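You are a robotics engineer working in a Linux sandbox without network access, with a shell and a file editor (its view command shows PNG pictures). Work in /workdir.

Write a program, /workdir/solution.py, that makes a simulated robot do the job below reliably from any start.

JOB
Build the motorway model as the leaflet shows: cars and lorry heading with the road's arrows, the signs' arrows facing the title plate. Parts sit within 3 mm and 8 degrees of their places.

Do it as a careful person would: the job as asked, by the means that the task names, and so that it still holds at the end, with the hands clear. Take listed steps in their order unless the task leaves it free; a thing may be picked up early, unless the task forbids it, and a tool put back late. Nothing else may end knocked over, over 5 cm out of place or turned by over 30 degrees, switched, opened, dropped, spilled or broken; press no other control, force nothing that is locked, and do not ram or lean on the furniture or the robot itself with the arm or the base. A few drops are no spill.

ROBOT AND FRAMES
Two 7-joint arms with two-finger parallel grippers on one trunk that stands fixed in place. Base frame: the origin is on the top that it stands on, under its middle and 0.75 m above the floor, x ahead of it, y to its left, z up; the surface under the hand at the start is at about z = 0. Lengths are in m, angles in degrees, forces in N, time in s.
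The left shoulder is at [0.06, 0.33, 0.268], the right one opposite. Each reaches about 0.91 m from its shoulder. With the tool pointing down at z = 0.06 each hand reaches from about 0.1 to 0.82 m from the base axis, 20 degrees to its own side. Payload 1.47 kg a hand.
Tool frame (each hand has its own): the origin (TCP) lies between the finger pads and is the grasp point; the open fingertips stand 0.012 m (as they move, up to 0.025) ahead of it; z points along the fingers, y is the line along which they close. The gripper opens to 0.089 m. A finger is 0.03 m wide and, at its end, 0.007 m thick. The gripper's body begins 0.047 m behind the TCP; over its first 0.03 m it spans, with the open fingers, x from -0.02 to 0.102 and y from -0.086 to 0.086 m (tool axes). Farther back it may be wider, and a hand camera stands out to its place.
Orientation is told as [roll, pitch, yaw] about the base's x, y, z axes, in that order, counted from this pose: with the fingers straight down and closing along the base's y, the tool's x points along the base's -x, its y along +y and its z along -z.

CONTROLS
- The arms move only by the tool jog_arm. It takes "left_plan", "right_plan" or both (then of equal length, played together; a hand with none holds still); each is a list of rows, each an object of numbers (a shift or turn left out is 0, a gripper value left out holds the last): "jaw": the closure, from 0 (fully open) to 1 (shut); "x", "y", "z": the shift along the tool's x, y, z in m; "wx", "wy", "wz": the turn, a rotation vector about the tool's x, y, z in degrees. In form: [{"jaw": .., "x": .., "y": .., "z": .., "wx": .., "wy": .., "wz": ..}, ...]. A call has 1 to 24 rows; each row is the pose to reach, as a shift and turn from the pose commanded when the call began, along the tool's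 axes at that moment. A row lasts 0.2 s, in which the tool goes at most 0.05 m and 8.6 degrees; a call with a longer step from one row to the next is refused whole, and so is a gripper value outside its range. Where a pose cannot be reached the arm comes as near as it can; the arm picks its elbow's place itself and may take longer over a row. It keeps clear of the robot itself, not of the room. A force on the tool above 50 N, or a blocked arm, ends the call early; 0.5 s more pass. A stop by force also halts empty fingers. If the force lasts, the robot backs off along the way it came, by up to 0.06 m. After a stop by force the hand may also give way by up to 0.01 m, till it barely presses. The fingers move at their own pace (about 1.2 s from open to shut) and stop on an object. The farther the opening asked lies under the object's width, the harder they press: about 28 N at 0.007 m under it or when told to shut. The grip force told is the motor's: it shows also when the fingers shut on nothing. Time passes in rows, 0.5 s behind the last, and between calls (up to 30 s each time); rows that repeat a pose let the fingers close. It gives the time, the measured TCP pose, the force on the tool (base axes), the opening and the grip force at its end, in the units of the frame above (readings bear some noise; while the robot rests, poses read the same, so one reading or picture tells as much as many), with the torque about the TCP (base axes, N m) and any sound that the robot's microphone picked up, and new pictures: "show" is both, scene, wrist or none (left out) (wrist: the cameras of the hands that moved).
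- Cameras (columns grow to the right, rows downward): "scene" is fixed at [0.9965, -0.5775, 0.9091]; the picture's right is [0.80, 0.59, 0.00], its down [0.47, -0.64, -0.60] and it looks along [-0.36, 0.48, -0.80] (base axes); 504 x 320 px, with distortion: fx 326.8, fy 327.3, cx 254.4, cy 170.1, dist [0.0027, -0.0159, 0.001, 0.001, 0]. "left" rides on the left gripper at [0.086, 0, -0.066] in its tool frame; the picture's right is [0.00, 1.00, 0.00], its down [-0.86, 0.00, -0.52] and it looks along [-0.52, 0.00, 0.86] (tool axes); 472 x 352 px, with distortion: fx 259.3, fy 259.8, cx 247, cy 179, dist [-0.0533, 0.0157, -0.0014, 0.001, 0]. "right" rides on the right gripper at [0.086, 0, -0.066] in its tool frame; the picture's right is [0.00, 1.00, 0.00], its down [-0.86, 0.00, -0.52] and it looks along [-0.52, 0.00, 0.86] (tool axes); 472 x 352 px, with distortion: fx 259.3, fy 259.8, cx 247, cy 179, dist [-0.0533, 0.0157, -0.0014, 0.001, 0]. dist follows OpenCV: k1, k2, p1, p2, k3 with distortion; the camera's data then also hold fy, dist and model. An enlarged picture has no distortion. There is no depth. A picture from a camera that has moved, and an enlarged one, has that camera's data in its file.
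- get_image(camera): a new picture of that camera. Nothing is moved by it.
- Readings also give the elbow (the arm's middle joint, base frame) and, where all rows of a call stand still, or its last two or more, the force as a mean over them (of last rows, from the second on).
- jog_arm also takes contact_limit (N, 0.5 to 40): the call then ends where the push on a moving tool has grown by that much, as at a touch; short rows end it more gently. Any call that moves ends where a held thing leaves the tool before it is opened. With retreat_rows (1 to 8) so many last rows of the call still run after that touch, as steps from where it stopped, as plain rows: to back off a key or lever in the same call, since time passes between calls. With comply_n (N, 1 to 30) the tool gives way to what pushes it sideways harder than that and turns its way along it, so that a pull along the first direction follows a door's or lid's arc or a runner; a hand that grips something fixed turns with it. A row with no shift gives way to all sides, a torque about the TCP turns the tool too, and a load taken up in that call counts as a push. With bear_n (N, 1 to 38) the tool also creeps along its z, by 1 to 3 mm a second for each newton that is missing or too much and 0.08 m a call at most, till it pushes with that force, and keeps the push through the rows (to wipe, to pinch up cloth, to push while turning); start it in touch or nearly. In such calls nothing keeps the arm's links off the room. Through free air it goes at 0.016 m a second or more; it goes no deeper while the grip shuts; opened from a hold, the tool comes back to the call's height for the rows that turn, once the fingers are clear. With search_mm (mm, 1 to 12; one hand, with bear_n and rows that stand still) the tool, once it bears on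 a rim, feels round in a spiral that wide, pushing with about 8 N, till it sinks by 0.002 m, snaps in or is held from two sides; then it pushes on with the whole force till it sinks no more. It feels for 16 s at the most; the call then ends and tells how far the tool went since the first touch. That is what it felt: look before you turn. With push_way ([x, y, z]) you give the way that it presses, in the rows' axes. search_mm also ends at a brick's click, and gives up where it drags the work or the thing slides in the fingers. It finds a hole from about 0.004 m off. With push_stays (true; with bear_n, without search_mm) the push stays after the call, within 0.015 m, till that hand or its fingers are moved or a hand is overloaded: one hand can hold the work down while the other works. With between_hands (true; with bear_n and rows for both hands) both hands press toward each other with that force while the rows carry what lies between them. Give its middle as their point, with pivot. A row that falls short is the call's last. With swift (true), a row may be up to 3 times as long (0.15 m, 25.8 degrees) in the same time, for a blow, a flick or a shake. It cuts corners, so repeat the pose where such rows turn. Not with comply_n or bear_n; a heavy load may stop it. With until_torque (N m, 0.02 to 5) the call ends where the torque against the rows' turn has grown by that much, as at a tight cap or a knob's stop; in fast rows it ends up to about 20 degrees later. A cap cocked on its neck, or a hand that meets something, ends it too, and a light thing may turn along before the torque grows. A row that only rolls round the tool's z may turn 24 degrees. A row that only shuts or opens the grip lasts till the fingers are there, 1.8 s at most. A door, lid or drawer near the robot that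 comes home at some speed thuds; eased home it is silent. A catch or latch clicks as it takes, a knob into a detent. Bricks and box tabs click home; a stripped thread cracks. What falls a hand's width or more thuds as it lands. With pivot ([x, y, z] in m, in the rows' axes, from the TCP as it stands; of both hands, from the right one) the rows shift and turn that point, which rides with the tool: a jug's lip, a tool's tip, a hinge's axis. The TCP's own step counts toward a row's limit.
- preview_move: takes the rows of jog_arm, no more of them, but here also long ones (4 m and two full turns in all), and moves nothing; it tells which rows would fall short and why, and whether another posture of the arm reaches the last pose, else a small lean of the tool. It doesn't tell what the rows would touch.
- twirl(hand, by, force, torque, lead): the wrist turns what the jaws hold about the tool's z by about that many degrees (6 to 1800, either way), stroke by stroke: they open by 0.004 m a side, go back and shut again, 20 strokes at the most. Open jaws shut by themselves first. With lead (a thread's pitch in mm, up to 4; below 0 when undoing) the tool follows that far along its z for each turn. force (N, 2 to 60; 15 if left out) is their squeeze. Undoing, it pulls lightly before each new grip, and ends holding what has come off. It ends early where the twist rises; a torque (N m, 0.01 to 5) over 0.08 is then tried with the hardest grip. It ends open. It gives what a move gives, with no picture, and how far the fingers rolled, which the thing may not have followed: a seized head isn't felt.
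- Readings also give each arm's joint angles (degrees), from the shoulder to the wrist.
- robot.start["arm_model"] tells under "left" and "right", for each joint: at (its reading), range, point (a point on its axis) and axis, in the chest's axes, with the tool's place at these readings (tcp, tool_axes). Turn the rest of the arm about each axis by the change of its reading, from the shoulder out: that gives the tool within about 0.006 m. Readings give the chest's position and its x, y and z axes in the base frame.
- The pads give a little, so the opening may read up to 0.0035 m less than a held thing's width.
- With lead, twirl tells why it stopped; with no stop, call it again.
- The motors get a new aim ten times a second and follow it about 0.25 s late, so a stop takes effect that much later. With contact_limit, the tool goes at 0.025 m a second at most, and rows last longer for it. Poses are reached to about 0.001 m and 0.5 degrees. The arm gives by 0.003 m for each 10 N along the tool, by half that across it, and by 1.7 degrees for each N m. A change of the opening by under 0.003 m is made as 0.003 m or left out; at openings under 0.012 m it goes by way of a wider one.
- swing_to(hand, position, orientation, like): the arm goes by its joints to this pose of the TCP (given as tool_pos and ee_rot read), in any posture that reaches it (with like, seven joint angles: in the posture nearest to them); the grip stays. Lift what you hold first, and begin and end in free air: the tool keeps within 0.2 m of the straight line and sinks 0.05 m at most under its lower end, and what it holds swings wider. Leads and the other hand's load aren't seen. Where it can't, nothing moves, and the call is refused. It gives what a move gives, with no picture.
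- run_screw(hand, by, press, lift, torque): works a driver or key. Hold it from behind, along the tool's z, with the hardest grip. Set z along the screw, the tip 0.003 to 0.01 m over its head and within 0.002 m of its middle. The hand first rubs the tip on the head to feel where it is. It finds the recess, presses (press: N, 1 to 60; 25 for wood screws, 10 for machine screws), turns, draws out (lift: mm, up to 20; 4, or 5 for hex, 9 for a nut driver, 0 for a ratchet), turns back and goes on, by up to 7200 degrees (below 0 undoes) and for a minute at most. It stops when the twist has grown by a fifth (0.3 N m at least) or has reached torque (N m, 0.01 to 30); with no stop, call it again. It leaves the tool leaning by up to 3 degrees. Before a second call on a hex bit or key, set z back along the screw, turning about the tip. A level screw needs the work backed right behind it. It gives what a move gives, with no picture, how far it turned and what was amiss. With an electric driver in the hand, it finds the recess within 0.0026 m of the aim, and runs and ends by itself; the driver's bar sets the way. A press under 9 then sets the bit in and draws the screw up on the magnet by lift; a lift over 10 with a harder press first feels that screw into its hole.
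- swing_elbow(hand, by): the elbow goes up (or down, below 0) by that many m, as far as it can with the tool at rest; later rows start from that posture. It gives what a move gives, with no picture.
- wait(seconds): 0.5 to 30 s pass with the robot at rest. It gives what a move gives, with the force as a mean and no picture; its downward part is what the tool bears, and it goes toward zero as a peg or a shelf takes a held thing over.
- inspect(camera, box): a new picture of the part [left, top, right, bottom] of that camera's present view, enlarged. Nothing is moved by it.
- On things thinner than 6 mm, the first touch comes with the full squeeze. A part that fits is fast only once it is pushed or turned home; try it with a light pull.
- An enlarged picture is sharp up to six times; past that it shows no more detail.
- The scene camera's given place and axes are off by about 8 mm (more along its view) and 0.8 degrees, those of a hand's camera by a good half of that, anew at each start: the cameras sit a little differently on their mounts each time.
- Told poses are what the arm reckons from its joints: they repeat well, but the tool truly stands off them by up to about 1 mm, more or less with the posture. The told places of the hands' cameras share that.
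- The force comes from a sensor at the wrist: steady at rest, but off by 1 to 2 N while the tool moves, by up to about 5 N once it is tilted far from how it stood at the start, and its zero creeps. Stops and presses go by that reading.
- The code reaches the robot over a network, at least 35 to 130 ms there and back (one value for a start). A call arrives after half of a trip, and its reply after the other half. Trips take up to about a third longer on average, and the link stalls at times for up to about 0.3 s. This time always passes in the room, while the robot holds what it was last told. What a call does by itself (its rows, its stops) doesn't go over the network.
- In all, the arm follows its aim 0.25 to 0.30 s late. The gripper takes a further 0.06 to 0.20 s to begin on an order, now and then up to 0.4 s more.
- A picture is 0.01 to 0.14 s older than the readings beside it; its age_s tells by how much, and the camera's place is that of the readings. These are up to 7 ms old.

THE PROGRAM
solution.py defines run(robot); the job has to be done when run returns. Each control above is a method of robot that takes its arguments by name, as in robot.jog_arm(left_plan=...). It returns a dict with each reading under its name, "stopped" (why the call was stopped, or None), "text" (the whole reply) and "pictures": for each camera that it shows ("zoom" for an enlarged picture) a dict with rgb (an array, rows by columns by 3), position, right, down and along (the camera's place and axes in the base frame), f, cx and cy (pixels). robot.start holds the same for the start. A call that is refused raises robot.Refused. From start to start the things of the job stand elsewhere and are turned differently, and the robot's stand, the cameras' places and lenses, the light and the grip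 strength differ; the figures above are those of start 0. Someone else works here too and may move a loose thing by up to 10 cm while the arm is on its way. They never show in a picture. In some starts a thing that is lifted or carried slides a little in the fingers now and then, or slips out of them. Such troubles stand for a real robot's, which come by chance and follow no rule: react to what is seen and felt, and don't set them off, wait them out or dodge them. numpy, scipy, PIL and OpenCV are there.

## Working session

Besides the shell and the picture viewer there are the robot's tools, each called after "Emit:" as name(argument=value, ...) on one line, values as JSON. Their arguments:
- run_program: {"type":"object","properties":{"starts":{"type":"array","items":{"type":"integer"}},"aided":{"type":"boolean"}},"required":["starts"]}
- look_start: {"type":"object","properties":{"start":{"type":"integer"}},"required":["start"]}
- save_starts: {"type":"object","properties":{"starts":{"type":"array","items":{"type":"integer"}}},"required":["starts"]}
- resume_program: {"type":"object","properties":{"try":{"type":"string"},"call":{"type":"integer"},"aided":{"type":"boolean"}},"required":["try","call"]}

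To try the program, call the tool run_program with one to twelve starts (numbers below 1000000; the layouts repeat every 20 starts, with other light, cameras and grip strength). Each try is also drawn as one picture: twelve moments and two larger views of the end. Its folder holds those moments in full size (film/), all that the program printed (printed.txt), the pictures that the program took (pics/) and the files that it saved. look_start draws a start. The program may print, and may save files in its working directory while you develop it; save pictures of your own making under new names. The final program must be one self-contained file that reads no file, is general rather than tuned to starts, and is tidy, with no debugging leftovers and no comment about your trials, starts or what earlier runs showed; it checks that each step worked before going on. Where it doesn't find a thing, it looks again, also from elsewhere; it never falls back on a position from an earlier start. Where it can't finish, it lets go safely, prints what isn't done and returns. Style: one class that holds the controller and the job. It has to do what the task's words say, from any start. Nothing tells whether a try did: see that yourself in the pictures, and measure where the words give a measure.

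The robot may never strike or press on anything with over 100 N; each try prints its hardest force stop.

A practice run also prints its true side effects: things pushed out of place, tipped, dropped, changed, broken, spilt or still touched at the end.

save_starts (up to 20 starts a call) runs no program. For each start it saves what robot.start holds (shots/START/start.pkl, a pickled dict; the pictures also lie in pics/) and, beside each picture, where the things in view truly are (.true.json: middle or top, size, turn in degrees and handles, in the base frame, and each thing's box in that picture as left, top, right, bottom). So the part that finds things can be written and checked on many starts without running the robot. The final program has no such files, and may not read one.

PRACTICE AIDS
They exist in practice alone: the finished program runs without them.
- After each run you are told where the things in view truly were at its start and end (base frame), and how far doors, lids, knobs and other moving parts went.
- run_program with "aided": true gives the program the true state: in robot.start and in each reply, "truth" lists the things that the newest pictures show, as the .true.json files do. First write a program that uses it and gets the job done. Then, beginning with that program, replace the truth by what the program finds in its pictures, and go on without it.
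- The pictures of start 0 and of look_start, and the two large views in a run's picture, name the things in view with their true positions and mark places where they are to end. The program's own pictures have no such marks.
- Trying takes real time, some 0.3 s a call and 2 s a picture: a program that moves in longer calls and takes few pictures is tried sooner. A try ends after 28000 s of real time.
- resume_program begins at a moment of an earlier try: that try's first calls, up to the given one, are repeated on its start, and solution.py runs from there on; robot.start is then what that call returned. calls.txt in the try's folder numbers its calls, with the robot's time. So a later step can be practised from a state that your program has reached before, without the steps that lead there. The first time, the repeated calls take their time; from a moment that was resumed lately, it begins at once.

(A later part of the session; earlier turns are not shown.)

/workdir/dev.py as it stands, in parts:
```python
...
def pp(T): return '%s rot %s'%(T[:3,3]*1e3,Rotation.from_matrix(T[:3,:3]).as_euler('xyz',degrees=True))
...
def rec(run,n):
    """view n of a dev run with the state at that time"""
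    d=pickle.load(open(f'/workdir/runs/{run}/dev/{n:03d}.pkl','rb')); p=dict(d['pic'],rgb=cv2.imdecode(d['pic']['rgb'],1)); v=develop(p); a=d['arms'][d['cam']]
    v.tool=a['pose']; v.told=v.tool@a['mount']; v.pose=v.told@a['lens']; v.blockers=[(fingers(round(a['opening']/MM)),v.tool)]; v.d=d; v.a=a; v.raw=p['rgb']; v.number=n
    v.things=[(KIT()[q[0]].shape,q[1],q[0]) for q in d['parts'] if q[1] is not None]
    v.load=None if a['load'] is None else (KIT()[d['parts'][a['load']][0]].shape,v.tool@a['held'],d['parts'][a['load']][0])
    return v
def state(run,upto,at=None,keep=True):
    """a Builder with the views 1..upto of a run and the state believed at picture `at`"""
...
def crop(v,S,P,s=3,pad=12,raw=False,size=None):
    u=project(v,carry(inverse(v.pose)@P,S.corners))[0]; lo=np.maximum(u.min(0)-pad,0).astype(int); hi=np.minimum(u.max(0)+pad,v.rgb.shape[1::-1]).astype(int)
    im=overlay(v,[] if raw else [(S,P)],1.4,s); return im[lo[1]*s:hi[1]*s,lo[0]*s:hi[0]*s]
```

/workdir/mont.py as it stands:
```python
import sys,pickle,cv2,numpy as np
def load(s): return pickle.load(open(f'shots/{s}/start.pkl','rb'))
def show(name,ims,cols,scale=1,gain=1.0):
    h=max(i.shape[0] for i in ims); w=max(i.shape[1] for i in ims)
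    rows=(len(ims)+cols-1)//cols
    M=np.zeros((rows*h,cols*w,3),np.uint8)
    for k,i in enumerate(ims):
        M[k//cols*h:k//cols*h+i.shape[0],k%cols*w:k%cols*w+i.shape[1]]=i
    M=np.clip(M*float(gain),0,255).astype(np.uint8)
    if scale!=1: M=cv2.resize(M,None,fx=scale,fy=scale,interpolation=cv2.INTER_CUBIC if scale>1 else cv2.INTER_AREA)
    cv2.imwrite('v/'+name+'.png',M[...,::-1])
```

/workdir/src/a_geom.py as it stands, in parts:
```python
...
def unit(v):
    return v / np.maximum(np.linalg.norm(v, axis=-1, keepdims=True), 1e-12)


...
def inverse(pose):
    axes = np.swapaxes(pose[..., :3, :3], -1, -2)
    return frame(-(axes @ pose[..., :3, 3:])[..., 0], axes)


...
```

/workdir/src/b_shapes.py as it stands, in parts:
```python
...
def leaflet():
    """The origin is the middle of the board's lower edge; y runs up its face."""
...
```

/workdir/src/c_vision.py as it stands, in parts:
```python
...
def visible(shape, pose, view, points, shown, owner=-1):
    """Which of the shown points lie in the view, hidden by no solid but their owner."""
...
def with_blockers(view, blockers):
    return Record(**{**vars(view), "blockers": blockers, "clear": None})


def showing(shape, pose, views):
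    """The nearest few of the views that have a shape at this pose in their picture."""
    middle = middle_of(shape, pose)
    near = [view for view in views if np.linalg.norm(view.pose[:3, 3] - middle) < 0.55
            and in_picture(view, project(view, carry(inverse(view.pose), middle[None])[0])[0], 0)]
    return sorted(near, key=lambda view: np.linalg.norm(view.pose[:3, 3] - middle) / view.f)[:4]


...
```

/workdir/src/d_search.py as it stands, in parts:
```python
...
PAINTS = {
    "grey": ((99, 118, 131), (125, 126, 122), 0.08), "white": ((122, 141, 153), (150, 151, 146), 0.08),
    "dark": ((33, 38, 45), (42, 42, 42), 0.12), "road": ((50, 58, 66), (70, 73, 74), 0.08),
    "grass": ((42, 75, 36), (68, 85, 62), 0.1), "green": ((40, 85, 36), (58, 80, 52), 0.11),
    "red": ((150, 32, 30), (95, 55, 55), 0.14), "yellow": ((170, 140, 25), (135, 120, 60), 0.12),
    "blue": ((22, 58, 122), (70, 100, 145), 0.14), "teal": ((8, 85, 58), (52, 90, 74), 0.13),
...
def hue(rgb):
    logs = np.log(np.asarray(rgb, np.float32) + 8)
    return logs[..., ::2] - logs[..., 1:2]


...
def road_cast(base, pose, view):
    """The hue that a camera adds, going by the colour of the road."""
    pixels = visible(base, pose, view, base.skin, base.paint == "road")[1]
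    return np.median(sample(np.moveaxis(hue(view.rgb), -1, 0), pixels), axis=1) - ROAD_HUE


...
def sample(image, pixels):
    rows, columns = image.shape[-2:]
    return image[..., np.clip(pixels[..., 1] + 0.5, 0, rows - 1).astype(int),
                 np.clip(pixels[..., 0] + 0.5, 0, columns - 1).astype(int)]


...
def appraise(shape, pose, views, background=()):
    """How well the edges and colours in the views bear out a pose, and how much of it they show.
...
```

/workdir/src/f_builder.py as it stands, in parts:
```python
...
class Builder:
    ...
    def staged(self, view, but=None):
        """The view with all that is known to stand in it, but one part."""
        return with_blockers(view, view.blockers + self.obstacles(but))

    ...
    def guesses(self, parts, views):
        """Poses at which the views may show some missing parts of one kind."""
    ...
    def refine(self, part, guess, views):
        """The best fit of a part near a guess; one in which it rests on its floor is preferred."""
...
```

View /workdir/v/a.png

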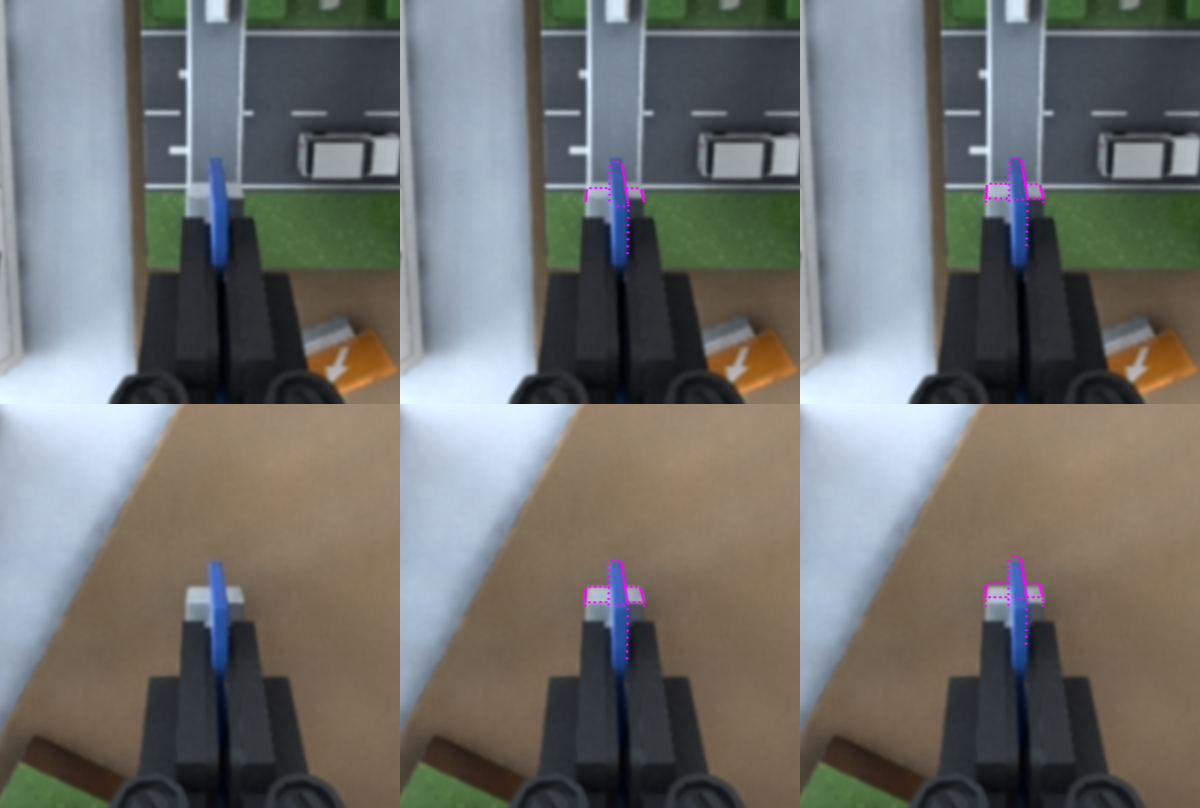

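View /workdir/v/b.png

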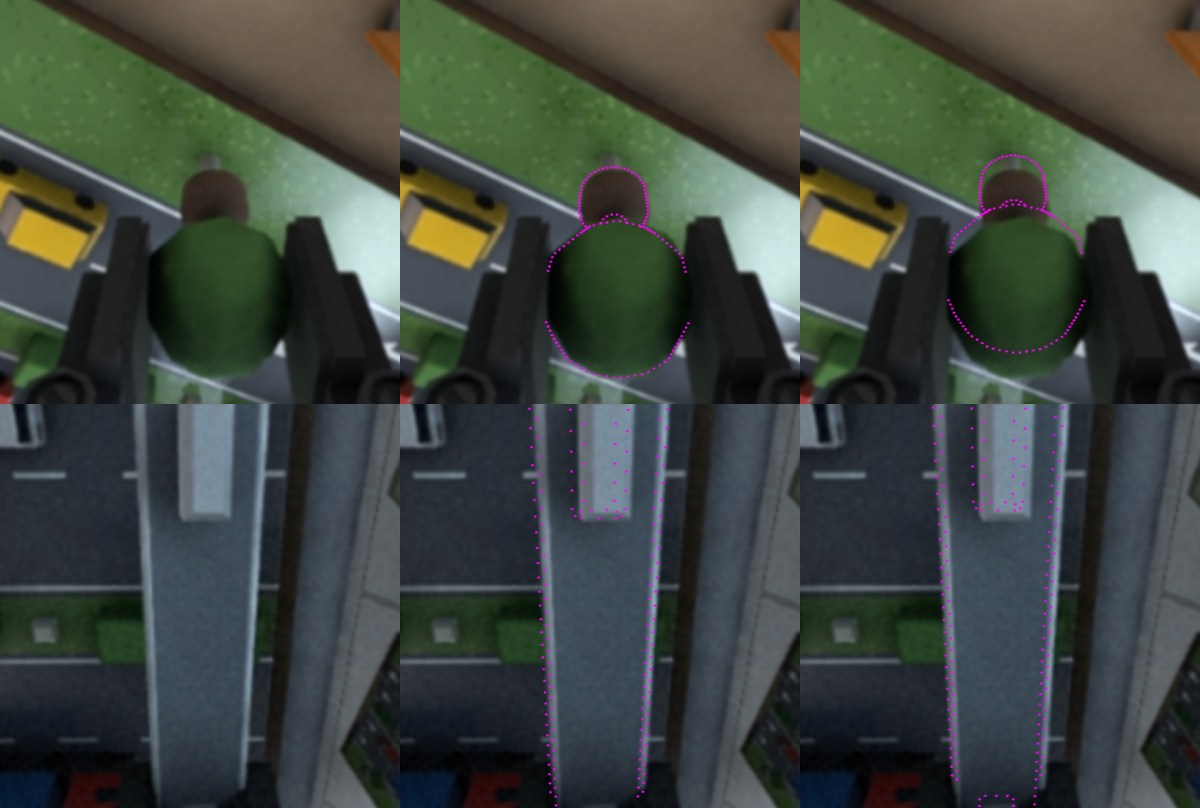

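```bash
cd /workdir && grep -n " find " runs/013_start45/printed.txt runs/013_start55/printed.txt | cut -c1-150; cat > t2.py <<'EOF'
from dev import *
ims=[]
for R,T in (('013_start45',rec('013_start45',96).things),('013_start55',rec('013_start55',180).things)):
    T=[t for t in rec(R,96 if '45' in R else 179).things if t[2]=='orange sign'][0][1]
    b=state(R,23 if '45' in R else 22,keep=False); d=rec(R,30).d
    b.base.pose,b.mat.pose=d['base'],d['mat']
    cast={}
    for v in b.views[1:9]:
        try: cast.setdefault(v.arm.name,[]).append(road_cast(b.base.shape,b.base.pose,b.staged(v)))
        except Exception as e: pass
    for v in b.views: v.cast=np.nanmean(cast[v.arm.name],0)
    print(cast)
    p=[p for p in b.parts if p.name=='orange sign'][0]
    bare=[with_blockers(v,v.blockers+[(b.leaflet.shape,b.leaflet.pose)]) for v in b.views]
    sv=showing(p.shape,T,bare); f=b.refine(p,T,sv); print(pp(f.pose),f.score,f.share)
    for v in sv:
        a=appraise(p.shape,f.pose,[v]); print(v.number,a); ims.append(crop(v,p.shape,f.pose,4,15,raw=True))
        k,px,_=visible(p.shape,f.pose,v,p.shape.skin,(p.shape.paint=='orange')&((p.shape.normals*unit((inverse(f.pose)@v.pose)[:3,3]-p.shape.skin)).sum(1)>.25))
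        if len(px): c=np.median(sample(np.moveaxis(v.rgb,-1,0),px),1); print('   rgb',c,hue(c)-v.cast,hue(PAINTS['orange'][0]),hue(PAINTS['orange'][1]))
    for g in b.guesses([p],bare)[:6]:
        f=b.refine(p,g,showing(p.shape,g,bare)); print('  guess',pp(g),'%.2f'%f.score)
show('a',ims,4)
EOF
python3 t2.py 2>/dev/null
```

```text
runs/013_start45/printed.txt:13: find 23 views 173s: hedge 438,191,99/0, hedge 409,329,58/0, hedge 347,294,169/0, white car 683,263,130/15, yellow car
runs/013_start45/printed.txt:14: find 15 views 2s: orange sign 459,-483,2/99
runs/013_start45/printed.txt:117: find 1 views 1s: container 508,393,121/0
runs/013_start55/printed.txt:13: find 22 views 166s: hedge 309,-52,90/0, hedge 423,-131,106/0, hedge 351,-4,43/9, white car 637,135,-13/0, yellow car 
runs/013_start55/printed.txt:14: find 14 views 2s: orange sign -
runs/013_start55/printed.txt:46: find 1 views 1s: hedge 272,0,33/0
runs/013_start55/printed.txt:324: find 21 views 2s: orange sign -
runs/013_start55/printed.txt:325: find 27 views 2s: orange sign 582,-786,124/0
runs/013_start55/printed.txt:327: find 1 views 0s: orange sign 581,-787,123/0
{'right': [array([-0.005,  0.025]), array([-0.009,  0.03 ]), array([-0.007,  0.031]), array([-0.007,  0.028])], 'left': [array([0.009, 0.028]), array([0.011, 0.022]), array([0.018, 0.018]), array([0.011, 0.027])]}
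[ 458.957 -462.264    9.33 ] rot [ -99.305    0.247 -176.957] 0.46076958262714063 3.444158441980607
23 namespace(edges=np.float64(0.6366066272442158), colours=np.float64(0.749911545135372), share=np.float64(0.9608938547486033), score=np.float64(0.5512849993084828))
   rgb [136.3    89.753  41.624] [ 0.396 -0.706] [ 0.589 -1.429] [ 0.335 -0.667]
19 namespace(edges=np.float64(0.6906971767030913), colours=np.float64(0.6717726388271074), share=np.float64(0.9820051413881749), score=np.float64(0.5661074058044051))
   rgb [138.036  91.826  50.473] [ 0.387 -0.563] [ 0.589 -1.429] [ 0.335 -0.667]
20 namespace(edges=np.float64(0.5690894947936204), colours=np.float64(0.4143200085728573), share=np.float64(0.5491183879093199), score=np.float64(0.36630978701965183))
   rgb [133.902 103.565  84.682] [ 0.248 -0.214] [ 0.589 -1.429] [ 0.335 -0.667]
17 namespace(edges=np.float64(0.5500457612428371), colours=np.float64(0.36210252591024145), share=np.float64(0.9521410579345088), score=np.float64(0.3309897915856408))
   rgb [148.387 114.492  93.516] [ 0.251 -0.216] [ 0.589 -1.429] [ 0.335 -0.667]
  guess [ 419.769 -504.727    9.576] rot [101.     -0.     82.286] 0.10
  guess [607.406 178.126  15.576] rot [ 101.       0.    -133.714] 0.04
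  guess [ 419.602 -508.445    9.576] rot [101.      0.     92.571] 0.05
  guess [584.168 205.418  15.576] rot [101.      0.     51.429] 0.03
  guess [ 460.583 -512.134    9.576] rot [ 101.       0.    -102.857] 0.04
  guess [606.059 208.109  15.576] rot [101.      0.    -41.143] 0.02
{'right': [array([0.008, 0.009]), array([-0.019,  0.029]), array([-0.021,  0.036]), array([-0.027,  0.031])], 'left': [array([ 0.044, -0.02 ]), array([ 0.049, -0.028]), array([ 0.038, -0.02 ]), array([ 0.046, -0.021])]}
[ 582.268 -787.038    0.404] rot [ -0.182  -0.069 123.874] 0.3710571263185446 2.715319727082307
16 namespace(edges=np.float64(0.6071584381326272), colours=np.float64(0.68701923355974), share=np.float64(0.3972602739726027), score=np.float64(0.5032531279443831))
   rgb [102.193  69.003  35.383] [ 0.373 -0.6  ] [ 0.589 -1.429] [ 0.335 -0.667]
18 namespace(edges=np.float64(0.5593032512258976), colours=np.float64(0.46264312515938977), share=np.float64(0.9170854271356784), score=np.float64(0.3804261834972038))
   rgb [72.01  48.637 27.572] [ 0.36  -0.491] [ 0.589 -1.429] [ 0.335 -0.667]
22 namespace(edges=np.float64(0.5857754993823266), colours=np.float64(0.41492169733343204), share=np.float64(0.6964285714285714), score=np.float64(0.37732386630313236))
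   rgb [83.783 66.402 50.418] [ 0.225 -0.268] [ 0.589 -1.429] [ 0.335 -0.667]
14 namespace(edges=np.float64(0.48252446949481964), colours=np.float64(0.3952379359767373), share=np.float64(0.7045454545454546), score=np.float64(0.3033532507609246))
   rgb [115.57   81.801  51.046] [ 0.334 -0.446] [ 0.589 -1.429] [ 0.335 -0.667]
  guess [ 577.83  -155.777   15.576] rot [ 101.       0.    -174.857] 0.02
  guess [ 574.452 -159.106   15.576] rot [101.      0.    164.571] 0.01
  guess [ 574.108 -155.777   15.576] rot [101.      0.    174.857] 0.03
  guess [ 581.83  -155.77    15.576] rot [ 101.       0.    -174.857] 0.01
  guess [ 572.249 -106.671   15.576] rot [101.      0.     10.286] 0.03
  guess [ 596.549 -136.312   15.576] rot [101.      0.    -82.286] 0.03
```

View /workdir/v/a.png

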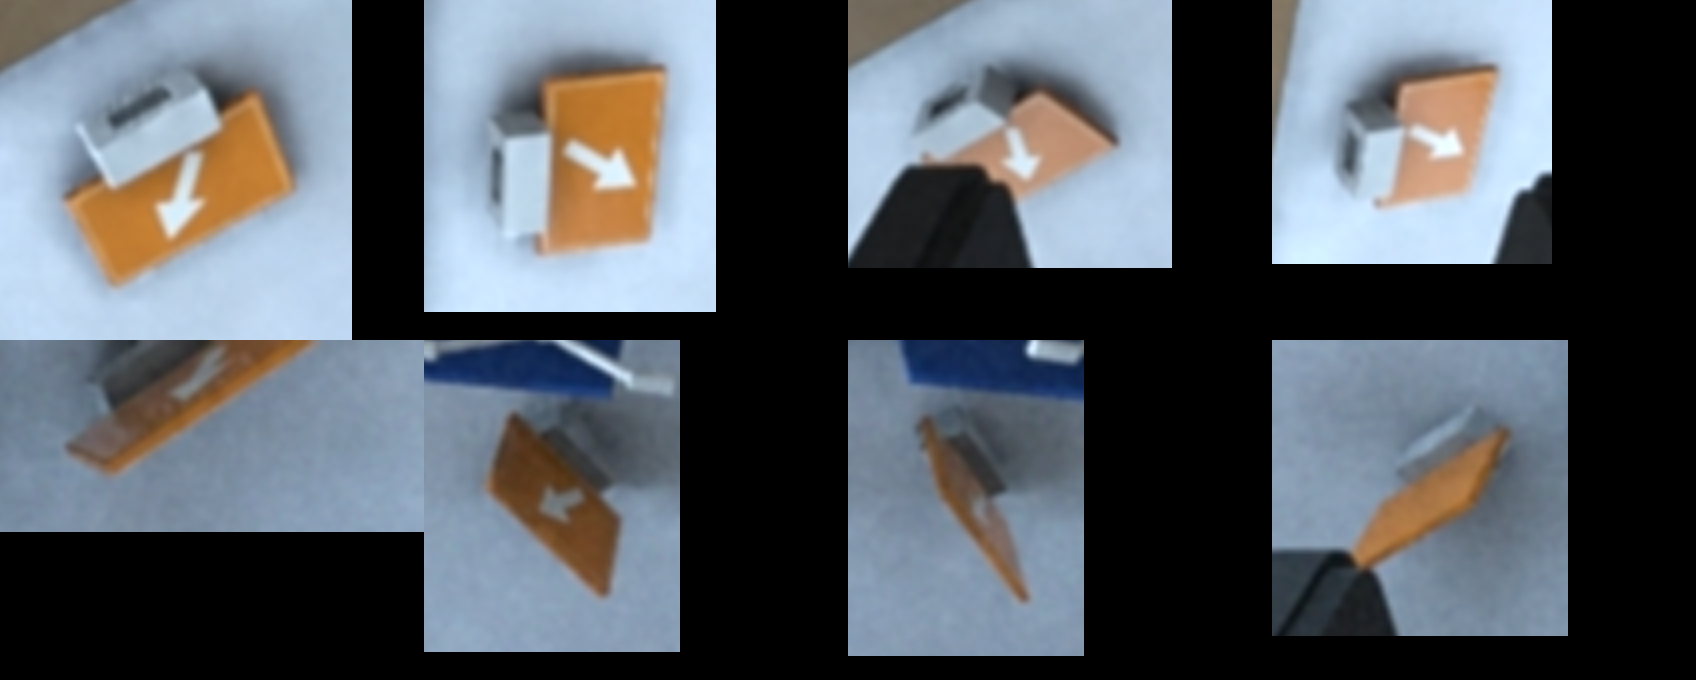

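```bash
cd /workdir; wc -l src/*; cat mk.sh devcfg.py; cat src/a_geom.py src/b_shapes.py
```

```text
   240 src/a_geom.py
   168 src/b_shapes.py
   171 src/c_vision.py
   274 src/d_search.py
   241 src/e_arms.py
   963 src/f_builder.py
  2057 total
#!/bin/bash
# mk.sh dev  -> with logging wrapper ; mk.sh -> final
cd /workdir
if [ "$1" = dev ]; then cat src/*.py tail.py devcfg.py > solution.py; else cat src/*.py > solution.py; fi
python3 -c "import ast,sys; ast.parse(open('solution.py').read())" && wc -l solution.py
MAX_SETBACKS=28; MAX_REAL=4000; EXTRA=0
ONLY={}
"""Builds the motorway model of the leaflet with two arms.

Every part has a model of convex solids. Parts are found by matching these models to the
pictures of the hand cameras; grips and paths are chosen by testing a model of the gripper
against them. Lengths are in metres, except in the tables of shapes, which are in millimetres.
"""
from functools import lru_cache
from itertools import product
from types import SimpleNamespace as Record

import cv2
import numpy as np
from scipy.spatial import ConvexHull, cKDTree
from scipy.spatial.transform import Rotation

MM = 1e-3
HANDS = ("left", "right")
RIDGE = 2  # marks a thin line, which is matched by its middle
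HIDDEN = 3  # marks a patch of colour whose border is not matched
UP = np.array([0.0, 0.0, 1.0])


# ---------------------------------------------------------------- poses (4 x 4 matrices)

def unit(v):
    return v / np.maximum(np.linalg.norm(v, axis=-1, keepdims=True), 1e-12)


def frame(place=(0, 0, 0), axes=np.eye(3)):
    place, axes = np.asarray(place, float), np.asarray(axes, float)
    pose = np.zeros(np.broadcast_shapes(place.shape[:-1], axes.shape[:-2]) + (4, 4))
    pose[..., :3, :3], pose[..., :3, 3], pose[..., 3, 3] = axes, place, 1
    return pose


def shift(x=0.0, y=0.0, z=0.0):
    return frame((x, y, z))


def turn(axis, degrees):
    """Poses turned about x, y or z by one angle or many."""
    vector = np.multiply.outer(np.radians(degrees), np.eye(3)["xyz".index(axis)])
    return frame(axes=Rotation.from_rotvec(vector).as_matrix())


def inverse(pose):
    axes = np.swapaxes(pose[..., :3, :3], -1, -2)
    return frame(-(axes @ pose[..., :3, 3:])[..., 0], axes)


def carry(pose, points):
    return points @ np.swapaxes(pose[..., :3, :3], -1, -2) + pose[..., None, :3, 3]


def nudged(pose, step):
    """The pose shifted and turned along its own axes by (x, y, z, rotation vector)."""
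    return pose @ frame(step[..., :3], Rotation.from_rotvec(step[..., 3:]).as_matrix())


def offset(start, end):
    """The step that nudges one pose into another."""
    between = inverse(start) @ end
    turned = Rotation.from_matrix(between[..., :3, :3]).as_rotvec()
    return np.concatenate([between[..., :3, 3], turned], -1)


def adjoint(pose):
    """Maps a step along the axes of a pose to the same step along its parent's axes."""
    axes = pose[:3, :3]
    return np.block([[axes, np.cross(pose[:3, 3], axes.T).T], [np.zeros((3, 3)), axes]])


def doubt(millimetres, degrees):
    """The covariance of a pose with these spreads along and about the axes."""
    return np.diag(np.r_[np.ones(3) * millimetres * MM, np.radians(np.ones(3) * degrees)] ** 2)


def trust(millimetres, degrees, pose):
    """Weights of a guessed pose with these spreads along and about its parent's axes."""
    turned = adjoint(frame(axes=pose[:3, :3]))
    return turned.T @ np.linalg.inv(doubt(millimetres, degrees)) @ turned


def apart(start, end):
    """The distance and the angle (degrees) between poses."""
    step = offset(start, end)
    return np.linalg.norm(step[..., :3], axis=-1), np.degrees(np.linalg.norm(step[..., 3:], axis=-1))


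def heading(pose):
    return np.degrees(np.arctan2(pose[..., 1, 0], pose[..., 0, 0]))


def grid(centre, reach, step):
    """Level points a step apart that reach so far along x and y from the centre."""
    x, y = (np.arange(-(r // step), r // step + 1) * step for r in np.ones(2) * reach)
    return np.stack(np.meshgrid(x, y, 0), -1).reshape(-1, 3) + centre


# ---------------------------------------------------------------- shapes (millimetres)

def solid(colour, corners, rounding=0.0):
    """The hull of the corners, swollen by the rounding."""
    return Record(colour=colour, corners=np.array(corners, float) * MM, rounding=rounding * MM)


def block(colour, x, y, z, rounding=0.0):
    """A box; each extent is a range or a width about zero."""
    spans = [(-s / 2, s / 2) if np.isscalar(s) else s for s in (x, y, z)]
    return solid(colour, list(product(*[(a + rounding, b - rounding) for a, b in spans])), rounding)


def lathe(colour, profile, sides=16, at=(0, 0)):
    angles = np.arange(sides) * 2 * np.pi / sides
    return solid(colour, [(at[0] + r * np.cos(a), at[1] + r * np.sin(a), z)
                          for r, z in profile for a in angles])


def rod(colour, start, end, radius):
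    across = np.linalg.svd(np.subtract(end, start)[None])[2][1:] * 0.01
    return solid(colour, [np.add(p, s * a) for p in (start, end) for a in across for s in (1, -1)],
                 radius)


def peg(colour, x, y, z, width, length, height, chamfer=1.4, taper=2.5):
    levels = [(0, 0), (0, height - taper), (chamfer, height)]
    return solid(colour, [(x + i * (width / 2 - c), y + j * (length / 2 - c), z + h)
                          for c, h in levels for i in (1, -1) for j in (1, -1)])


def patch(colour, normal, level, corners, brighter=0):
    """A flat mark on the face with that normal ("+x", "-z", ...); it may be known to be
    brighter (1) or darker (-1) than what lies round it."""
    axis = "xyz".index(normal[1])
    return Record(colour=colour, brighter=brighter, normal=np.eye(3)[axis] * int(normal[0] + "1"),
                  corners=np.insert(np.array(corners, float), axis, level, 1) * MM)


def oblong(u, v, width, height):
    return [(u + i * width / 2, v + j * height / 2) for i, j in ((-1, -1), (1, -1), (1, 1), (-1, 1))]


def disc(u, v, radius):
    return [(u + radius * np.cos(a), v + radius * np.sin(a)) for a in np.arange(10) * np.pi / 5]


def inside(planes, points, margin=0.0):
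    return (points @ planes[:, :3].T + planes[:, 3]).max(-1) < margin


def hull_edges(body, hull):
    """The edges of a solid with the normals of the two faces that meet there."""
    for face, others in enumerate(hull.neighbors):
        for corner, other in enumerate(others):
            one, two = hull.equations[[face, other], :3]
            if face < other and one @ two < 0.9999:
                start, end = body.corners[np.delete(hull.simplices[face], corner)]
                sharp = one @ two < 0.85 and body.rounding < 1.1 * MM
                yield start, end, one, two, unit(one + two), body.rounding, sharp, 0


def patch_edges(mark):
    following = np.roll(mark.corners, -1, 0)
    sense = 1 if np.cross(mark.corners, following).sum(0) @ mark.normal >= 0 else -1
    for start, end in zip(mark.corners, following[:1] if len(following) == 2 else following):
        out = sense * unit(np.cross(end - start, mark.normal))
        yield start, end, mark.normal, mark.normal, out, 0.0, True, mark.brighter


def skin(body, hull, spacing):
    """Evenly spread points on a solid, with their normals."""
    corners = body.corners[hull.simplices]
    sides = corners[:, 1:] - corners[:, :1]
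    area = np.linalg.norm(np.cross(sides[:, 0], sides[:, 1]), axis=1) / 2
    weight = area + body.rounding * np.linalg.norm(sides, axis=2).max(1) / 2
    index = np.arange(max(int(weight.sum() / spacing ** 2), 4)) + 0.5
    face = np.searchsorted(np.cumsum(weight) / weight.sum(), index / len(index))
    mix = index[:, None] * [0.754878, 0.569840] % 1
    mix = np.where(mix.sum(1, keepdims=True) > 1, 1 - mix, mix)
    normals = hull.equations[face, :3]
    return corners[face, 0] + (mix[..., None] * sides[face]).sum(1) + body.rounding * normals, normals


def build(solids, marks=(), spacing=1.5, grain=2.5, slack=0.7):
    """Samples the edges of a shape at that spacing and its faces at that grain. The true edges
    may lie off them by the slack."""
    hulls = [ConvexHull(body.corners) for body in solids]
    planes = [np.unique(hull.equations.round(7), axis=0) - [0, 0, 0, body.rounding]
              for body, hull in zip(solids, hulls)]
    edges = [(k, *edge) for k, pair in enumerate(zip(solids, hulls)) for edge in hull_edges(*pair)]
    edges += [(-1, *edge) for mark in marks if mark.brighter != HIDDEN for edge in patch_edges(mark)]
    owner, start, end, one, two, out, rounding, sharp, brighter = map(np.array, zip(*edges))
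    counts = np.round(np.linalg.norm(end - start, axis=1) / (spacing * MM) + 0.1).astype(int)
    edge = np.repeat(np.arange(len(edges)), counts)
    part_way = np.concatenate([(np.arange(n) + 0.5) / max(n, 1) for n in counts])[:, None]
    points, normals, colours = [], [], []
    for k, (body, hull) in enumerate(zip(solids, hulls)):
        spots, facing = skin(body, hull, grain * MM)
        bare = np.ones(len(spots), bool)
        for other in planes[:k] + planes[k + 1:]:
            bare &= ~inside(other, spots + 0.2 * MM * facing)
        paint = np.full(len(spots), body.colour, dtype="U8")
        for mark in (m for m in marks if len(m.corners) > 2):
            flat = np.abs(mark.normal) < 0.5
            border = (mark.corners[:, flat] / MM).astype(np.float32)
            near = (facing @ mark.normal > 0.9) & (np.abs((spots - mark.corners[0]) @ mark.normal) < MM)
            for i in np.flatnonzero(near):
                if cv2.pointPolygonTest(border, tuple(spots[i, flat] / MM), False) > 0:
                    paint[i] = mark.colour
        points.append(spots[bare]), normals.append(facing[bare]), colours.append(paint[bare])
    corners = np.concatenate([body.corners + body.rounding * way for body in solids
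                              for way in np.r_[np.eye(3), -np.eye(3)]])
    samples = start[edge] + part_way * (end - start)[edge]
    cloud = np.concatenate([samples + (rounding[:, None] * out)[edge], *points])
    return Record(
        planes=planes, corners=corners[ConvexHull(corners).vertices],
        box=np.array([[corners.min(0), corners.max(0)]]), size=np.ptp(corners, axis=0),
        middle=(corners.min(0) + corners.max(0)) / 2, slack=slack * MM,
        cloud=cloud[np.unique(np.floor(cloud / (4 * MM)), axis=0, return_index=True)[1]],
        skin=np.concatenate(points), normals=np.concatenate(normals), paint=np.concatenate(colours),
        points=samples, along=unit(end - start)[edge], one=one[edge], two=two[edge], out=out[edge],
        rounding=rounding[edge], sharp=sharp[edge], brighter=brighter[edge], owner=owner[edge])


def middle_of(shape, pose):
    return carry(pose, shape.middle[None])[..., 0, :]


def resting(shape, turned):
    """The turned shape on the plane z = 0, its middle over the origin."""
    x, y, _ = middle_of(shape, turned)
    return shift(-x, -y, -carry(turned, shape.corners)[:, 2].min()) @ turned


def box_gap(points, boxes):
    """The distance of points from the nearest of some boxes, each given by two corners."""
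    points, nearest = np.moveaxis(points, -1, 0).astype(np.float32, order="C"), np.inf
    for low, high in boxes.astype(np.float32):
        nearest = np.minimum(nearest, sum((p - p.clip(a, b)) ** 2 for p, a, b in zip(points, low, high)))
    return np.sqrt(nearest)


# ---------------------------------------------------------------- the kit

# The leaflet's steps: each part's name, its place on the base (mm) and its turn there.
STEPS = [
    [("hedge", 0, y, 0, 0) for y in (96, 0, -96)],
    [("white car", -68, 35, 0, 180), ("yellow car", -68, -50, 0, 180), ("red car", 34, -45, 0, 0)],
    [("lorry", 68, 30, 0, 0)],
    [("container", 68, 16, 12, 0)],
    [("tree", x, y, 0, 0) for x, y in ((-110, -8), (-110, -98), (110, -70))],
    [("post", x, 100, 0, 0) for x in (110, -110)],
    [("beam", 0, 100, 64, 0)],
    [("blue sign", -66, 100, 82, 0), ("green sign", 0, 100, 82, 0), ("orange sign", 66, 100, 82, 0)],
    [("lamp", 0, y, 0, 0) for y in (48, -48)],
]
SIDES = ((1, "+x"), (-1, "-x"))


def car(colour):
    cabin = [(s * 7.7, y, z) for s in (1, -1)
             for y, z in ((9.65, 10.8), (-20.3, 10.8), (3.2, 16), (-18.25, 16))]
    return build([block(colour, 18, 44, (0, 10.8), 1.4), solid("dark", cabin),
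                  block(colour, 16.3, (-18.25, 3.2), (16, 17), 0.3)],
                 [patch("dark", side, s * 9.1, disc(y, 3.75, 3.75), -1)
                  for s, side in SIDES for y in (13.5, -13.5)])


def lorry():
    windows = [patch("dark", side, s * 12.3, oblong(38.6, 26.9, 9.5, 8), -1) for s, side in SIDES]
    return build([block("dark", 24, 92, (0, 12)), block("red", 24.2, (23, 46), (12, 36), 2.5),
                  peg("dark", 0, -14, 12, 6, 16, 8)],
                 windows + [patch("dark", "+y", 46.2, oblong(0, 27.3, 21, 9), -1)])


def tree():
    crown = [(17.2 * np.cos(a), 39.8 + 17 * np.sin(a)) for a in np.radians(np.arange(-75, 76, 30))]
    return build([lathe("brown", [(9.6, 0), (9.6, 8), (8.8, 9.6), (3.6, 14)]),
                  rod("brown", (0, 0, 12), (0, 0, 28), 3), lathe("green", crown, 12)], slack=1.2)


def post():
    return build([block("grey", 22, 22, (0, 13), 1), block("grey", 12, 12, (11, 64), 1),
                  peg("grey", 0, 0, 64, 6, 6, 11, 1.2, 2)])


def beam():
    nodes = [(x, 17 if k % 2 else 1.4) for k, x in enumerate(np.linspace(-118.5, 118.5, 17))]
    braces = [patch("grey", side, s * 8, nodes[k:k + 2], RIDGE)
              for s, side in ((1, "+y"), (-1, "-y")) for k in range(16)]
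    rails = [patch("grey", "+z", 18, [(-118, y), (118, y)], RIDGE) for y in (7.2, -7.2)]
    holes = [patch("dark", side, z, oblong(x, 0, 6.7, 6.7), -1)
             for side, z in (("+z", 18), ("-z", 0)) for x in (110, -110)]
    pegs = [peg("grey", x, 0, 18, 14.2, 6.2, 8) for x in (-66, 0, 66)]
    return build([block("grey", 238, 16.1, (0, 18))] + pegs, braces + rails + holes, 2, 3, 1.0)


def sign(colour):
    return build([block("grey", 28, 15, (0, 12), 0.4), block(colour, 50, 3, (12, 42.3), 0.4)])


def lamp():
    arms = [rod("grey", (0, 0, 76), (x, 0, 88), 1.25) for x in (20, -20)]
    heads = [block("grey", x, 4.1, (87.5, 90), 0.8) for x in ((19.4, 29), (-29, -19.4))]
    return build([block("grey", 15, 15, (0, 14.7), 0.4), rod("grey", (0, 0, 13), (0, 0, 77), 1.8)]
                 + arms + heads, grain=2)


def base_pegs():
    return [lathe("grey", [(3, 0), (3, 5), (1.6, 8)], 12, (x, y)) if name == "tree" else
            peg("grey", x, y, 0, *((7, 7) if name in ("post", "lamp") else (6, 16)), 8)
            for step in STEPS for name, x, y, z, _ in step if z == 0]


def model_base(pegs):
    """The origin is the middle of its top; the title plate is on the side towards -y."""
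    arrow = [(-2, -13.1), (2, -13.1), (2, 1.8), (6.8, 1.8), (0, 15.6), (-6.8, 1.8), (-2, 1.8)]
    marks = [patch("road", "+z", 0, oblong(x, 0, 77, 260), HIDDEN) for x in (49.5, -49.5)]
    for s in (1, -1):
        marks += [patch("white", "+z", 0, [(s * x, -128), (s * x, 128)], RIDGE) for x in (14, 86)]
        marks += [patch("white", "+z", 0, [(s * 50, y - 7), (s * 50, y + 7)], RIDGE)
                  for y in range(121, -120, -34)]
        marks += [patch("white", "+z", 0, [(s * x + u, y + s * v) for u, v in arrow], 1)
                  for x, y in ((32, 100), (32, -100), (68, 105), (68, -105))]
    return build([block("grass", 260, 260, (-16, 0))] + pegs, marks, 2, 8)


def work_mat():
    return build([block("mat", 320, 880, (-6, 0))], (), 8, 20)


def leaflet():
    """The origin is the middle of the board's lower edge; y runs up its face."""
    lines = [[(x, 7), (x, 272)] for x in (-203, -102, 0, 102, 203)]
    lines += [[(-203, y), (203, y)] for y in (7, 95, 184, 272)]
    return build([block("white", 420, (0, 302), (-4, 0))],
                 [patch("dark", "+z", 0, line, -RIDGE) for line in lines]
                 + [patch("road", "+z", 0, oblong(152.5, 45, 69, 70), -1)], 6, 15)


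def kind(shape, folds, lying, holds, alike=(), mark=None, tips=None, peg_height=8):
    """A kind of part.

    folds: how many ways round it fits its place (12 for a round one).
    lying: the turns by which it may lie, besides standing.
    holds: for each pair of faces to grip, the axis across them, their distance, their extents
        along the other two axes, and a cost.
    alike: turns that leave its outline much the same.
    mark: a face, its level and a line across what tells the turns apart: a socket or an arrow.
    tips: the axis about which it falls upright by itself when it is let go leaning."""
    about = frame(shape.middle)
    turns = turn("z", np.arange(folds) * 360 / folds)
    rests = [resting(shape, turn(*way)) for way in [("z", 0), *lying]]
    alike = [about @ turn(*way) @ inverse(about) for way in [("z", 0), *alike]]
    return Record(
        shape=shape, folds=folds, turns=turns, holds=holds, rests=rests, alike=alike,
        ups=np.array([(rest @ way)[2, :3] for rest in rests for way in [*turns, *alike]]),
        sweeps=[360 // folds * (folds < 12)] + [360] * len(lying),
        leans=[resting(shape, turn(tips, angle)) for angle in (32, -32) if tips],
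        mark=mark and patch("dark", *mark), peg_height=peg_height * MM, grips=None)


def laid(kind, pose, level):
    """The nearest pose in which a part rests on a floor at this level."""
    up = pose[:3, :3] @ kind.ups[np.argmax(kind.ups @ pose[2, :3])]
    righting = Rotation.from_rotvec(unit(np.cross(up, UP)) * np.arccos(min(up[2], 1)))
    x, y, _ = middle_of(kind.shape, pose)
    return shift(x, y, level) @ resting(kind.shape, frame(axes=righting.as_matrix()) @ pose)


def kit():
    sides = [("y", 90), ("y", -90), ("y", 180)]
    socket = ("-z", 0, [(0, -21), (0, 21)])
    kinds = {
        "hedge": kind(build([block("green", 16, 56, (0, 16), 2)]), 2, sides[::2],
                      [("x", 16, (-20, 20), (2, 14), 0), ("y", 56, (-6, 6), (2, 14), 2),
                       ("z", 16, (-6, 6), (-20, 20), 0.5)],
                      sides, socket, "y"),
        "lorry": kind(lorry(), 1, sides[:2] + [("x", 160)],
                      [("x", 24, (-20, 30), (0, 12), 0), ("x", 24, (25, 44), (12, 34), 0),
                       ("z", 36, (-10, 10), (25, 44), 1)], tips="y"),
        "container": kind(build([block("azure", 23.1, 61, (0, 25.9))]), 2, sides[::2] + [("x", 90)],
                          [("x", 23, (-20, 20), (0, 26), 0), ("y", 61, (-11, 11), (0, 26), 1.5),
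                           ("z", 26, (-11, 11), (-20, 20), 0.5)],
                          sides, socket, "y"),
        "tree": kind(tree(), 12, [("y", 78)], [("x", 34, (-4, 4), (36, 44), 0)]),
        "post": kind(post(), 4, [("y", 96)],
                     [("x", 12, (-5, 5), (16, 62), 0), ("z", 75, (-2, 2), (-2, 2), 2)]),
        "beam": kind(beam(), 2, [("x", 90)],
                     [("y", 15.4, (-45, 45), (0, 18), 0), ("z", 18, (12, 54), (-7, 7), 2),
                      ("x", 14.2, (-3, 3), (18, 25), 2)],
                     tips="x", peg_height=11),
        "lamp": kind(lamp(), 2, [("x", 93)],
                     [("y", 3.6, (-1, 1), (48, 86), 0), ("x", 3.6, (-1, 1), (20, 70), 1),
                      ("x", 15, (-7, 7), (0, 14), 1)]),
    }
    for colour in ("white", "yellow", "red"):
        kinds[colour + " car"] = kind(
            car(colour), 1, sides,
            [("x", 18, (-18, 18), (1.4, 9.4), 0), ("y", 44, (-7, 7), (1.4, 9.4), 2),
             ("z", 17, (-7, 7), (-17, 2), 1)],
            [("z", 180), ("y", 180), ("x", 180)], tips="y")
    for name, colour in (("blue", "blue"), ("green", "teal"), ("orange", "orange")):
        kinds[name + " sign"] = kind(
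            sign(colour), 1, [("x", 101)],
            [("y", 3, (-20, 20), (15, 42), 0), ("x", 50, (-1, 1), (13, 42), 1.5)],
            [("z", 180)], ("-y", -1.5, [(-20, 28), (20, 28)]))
    return kinds
```

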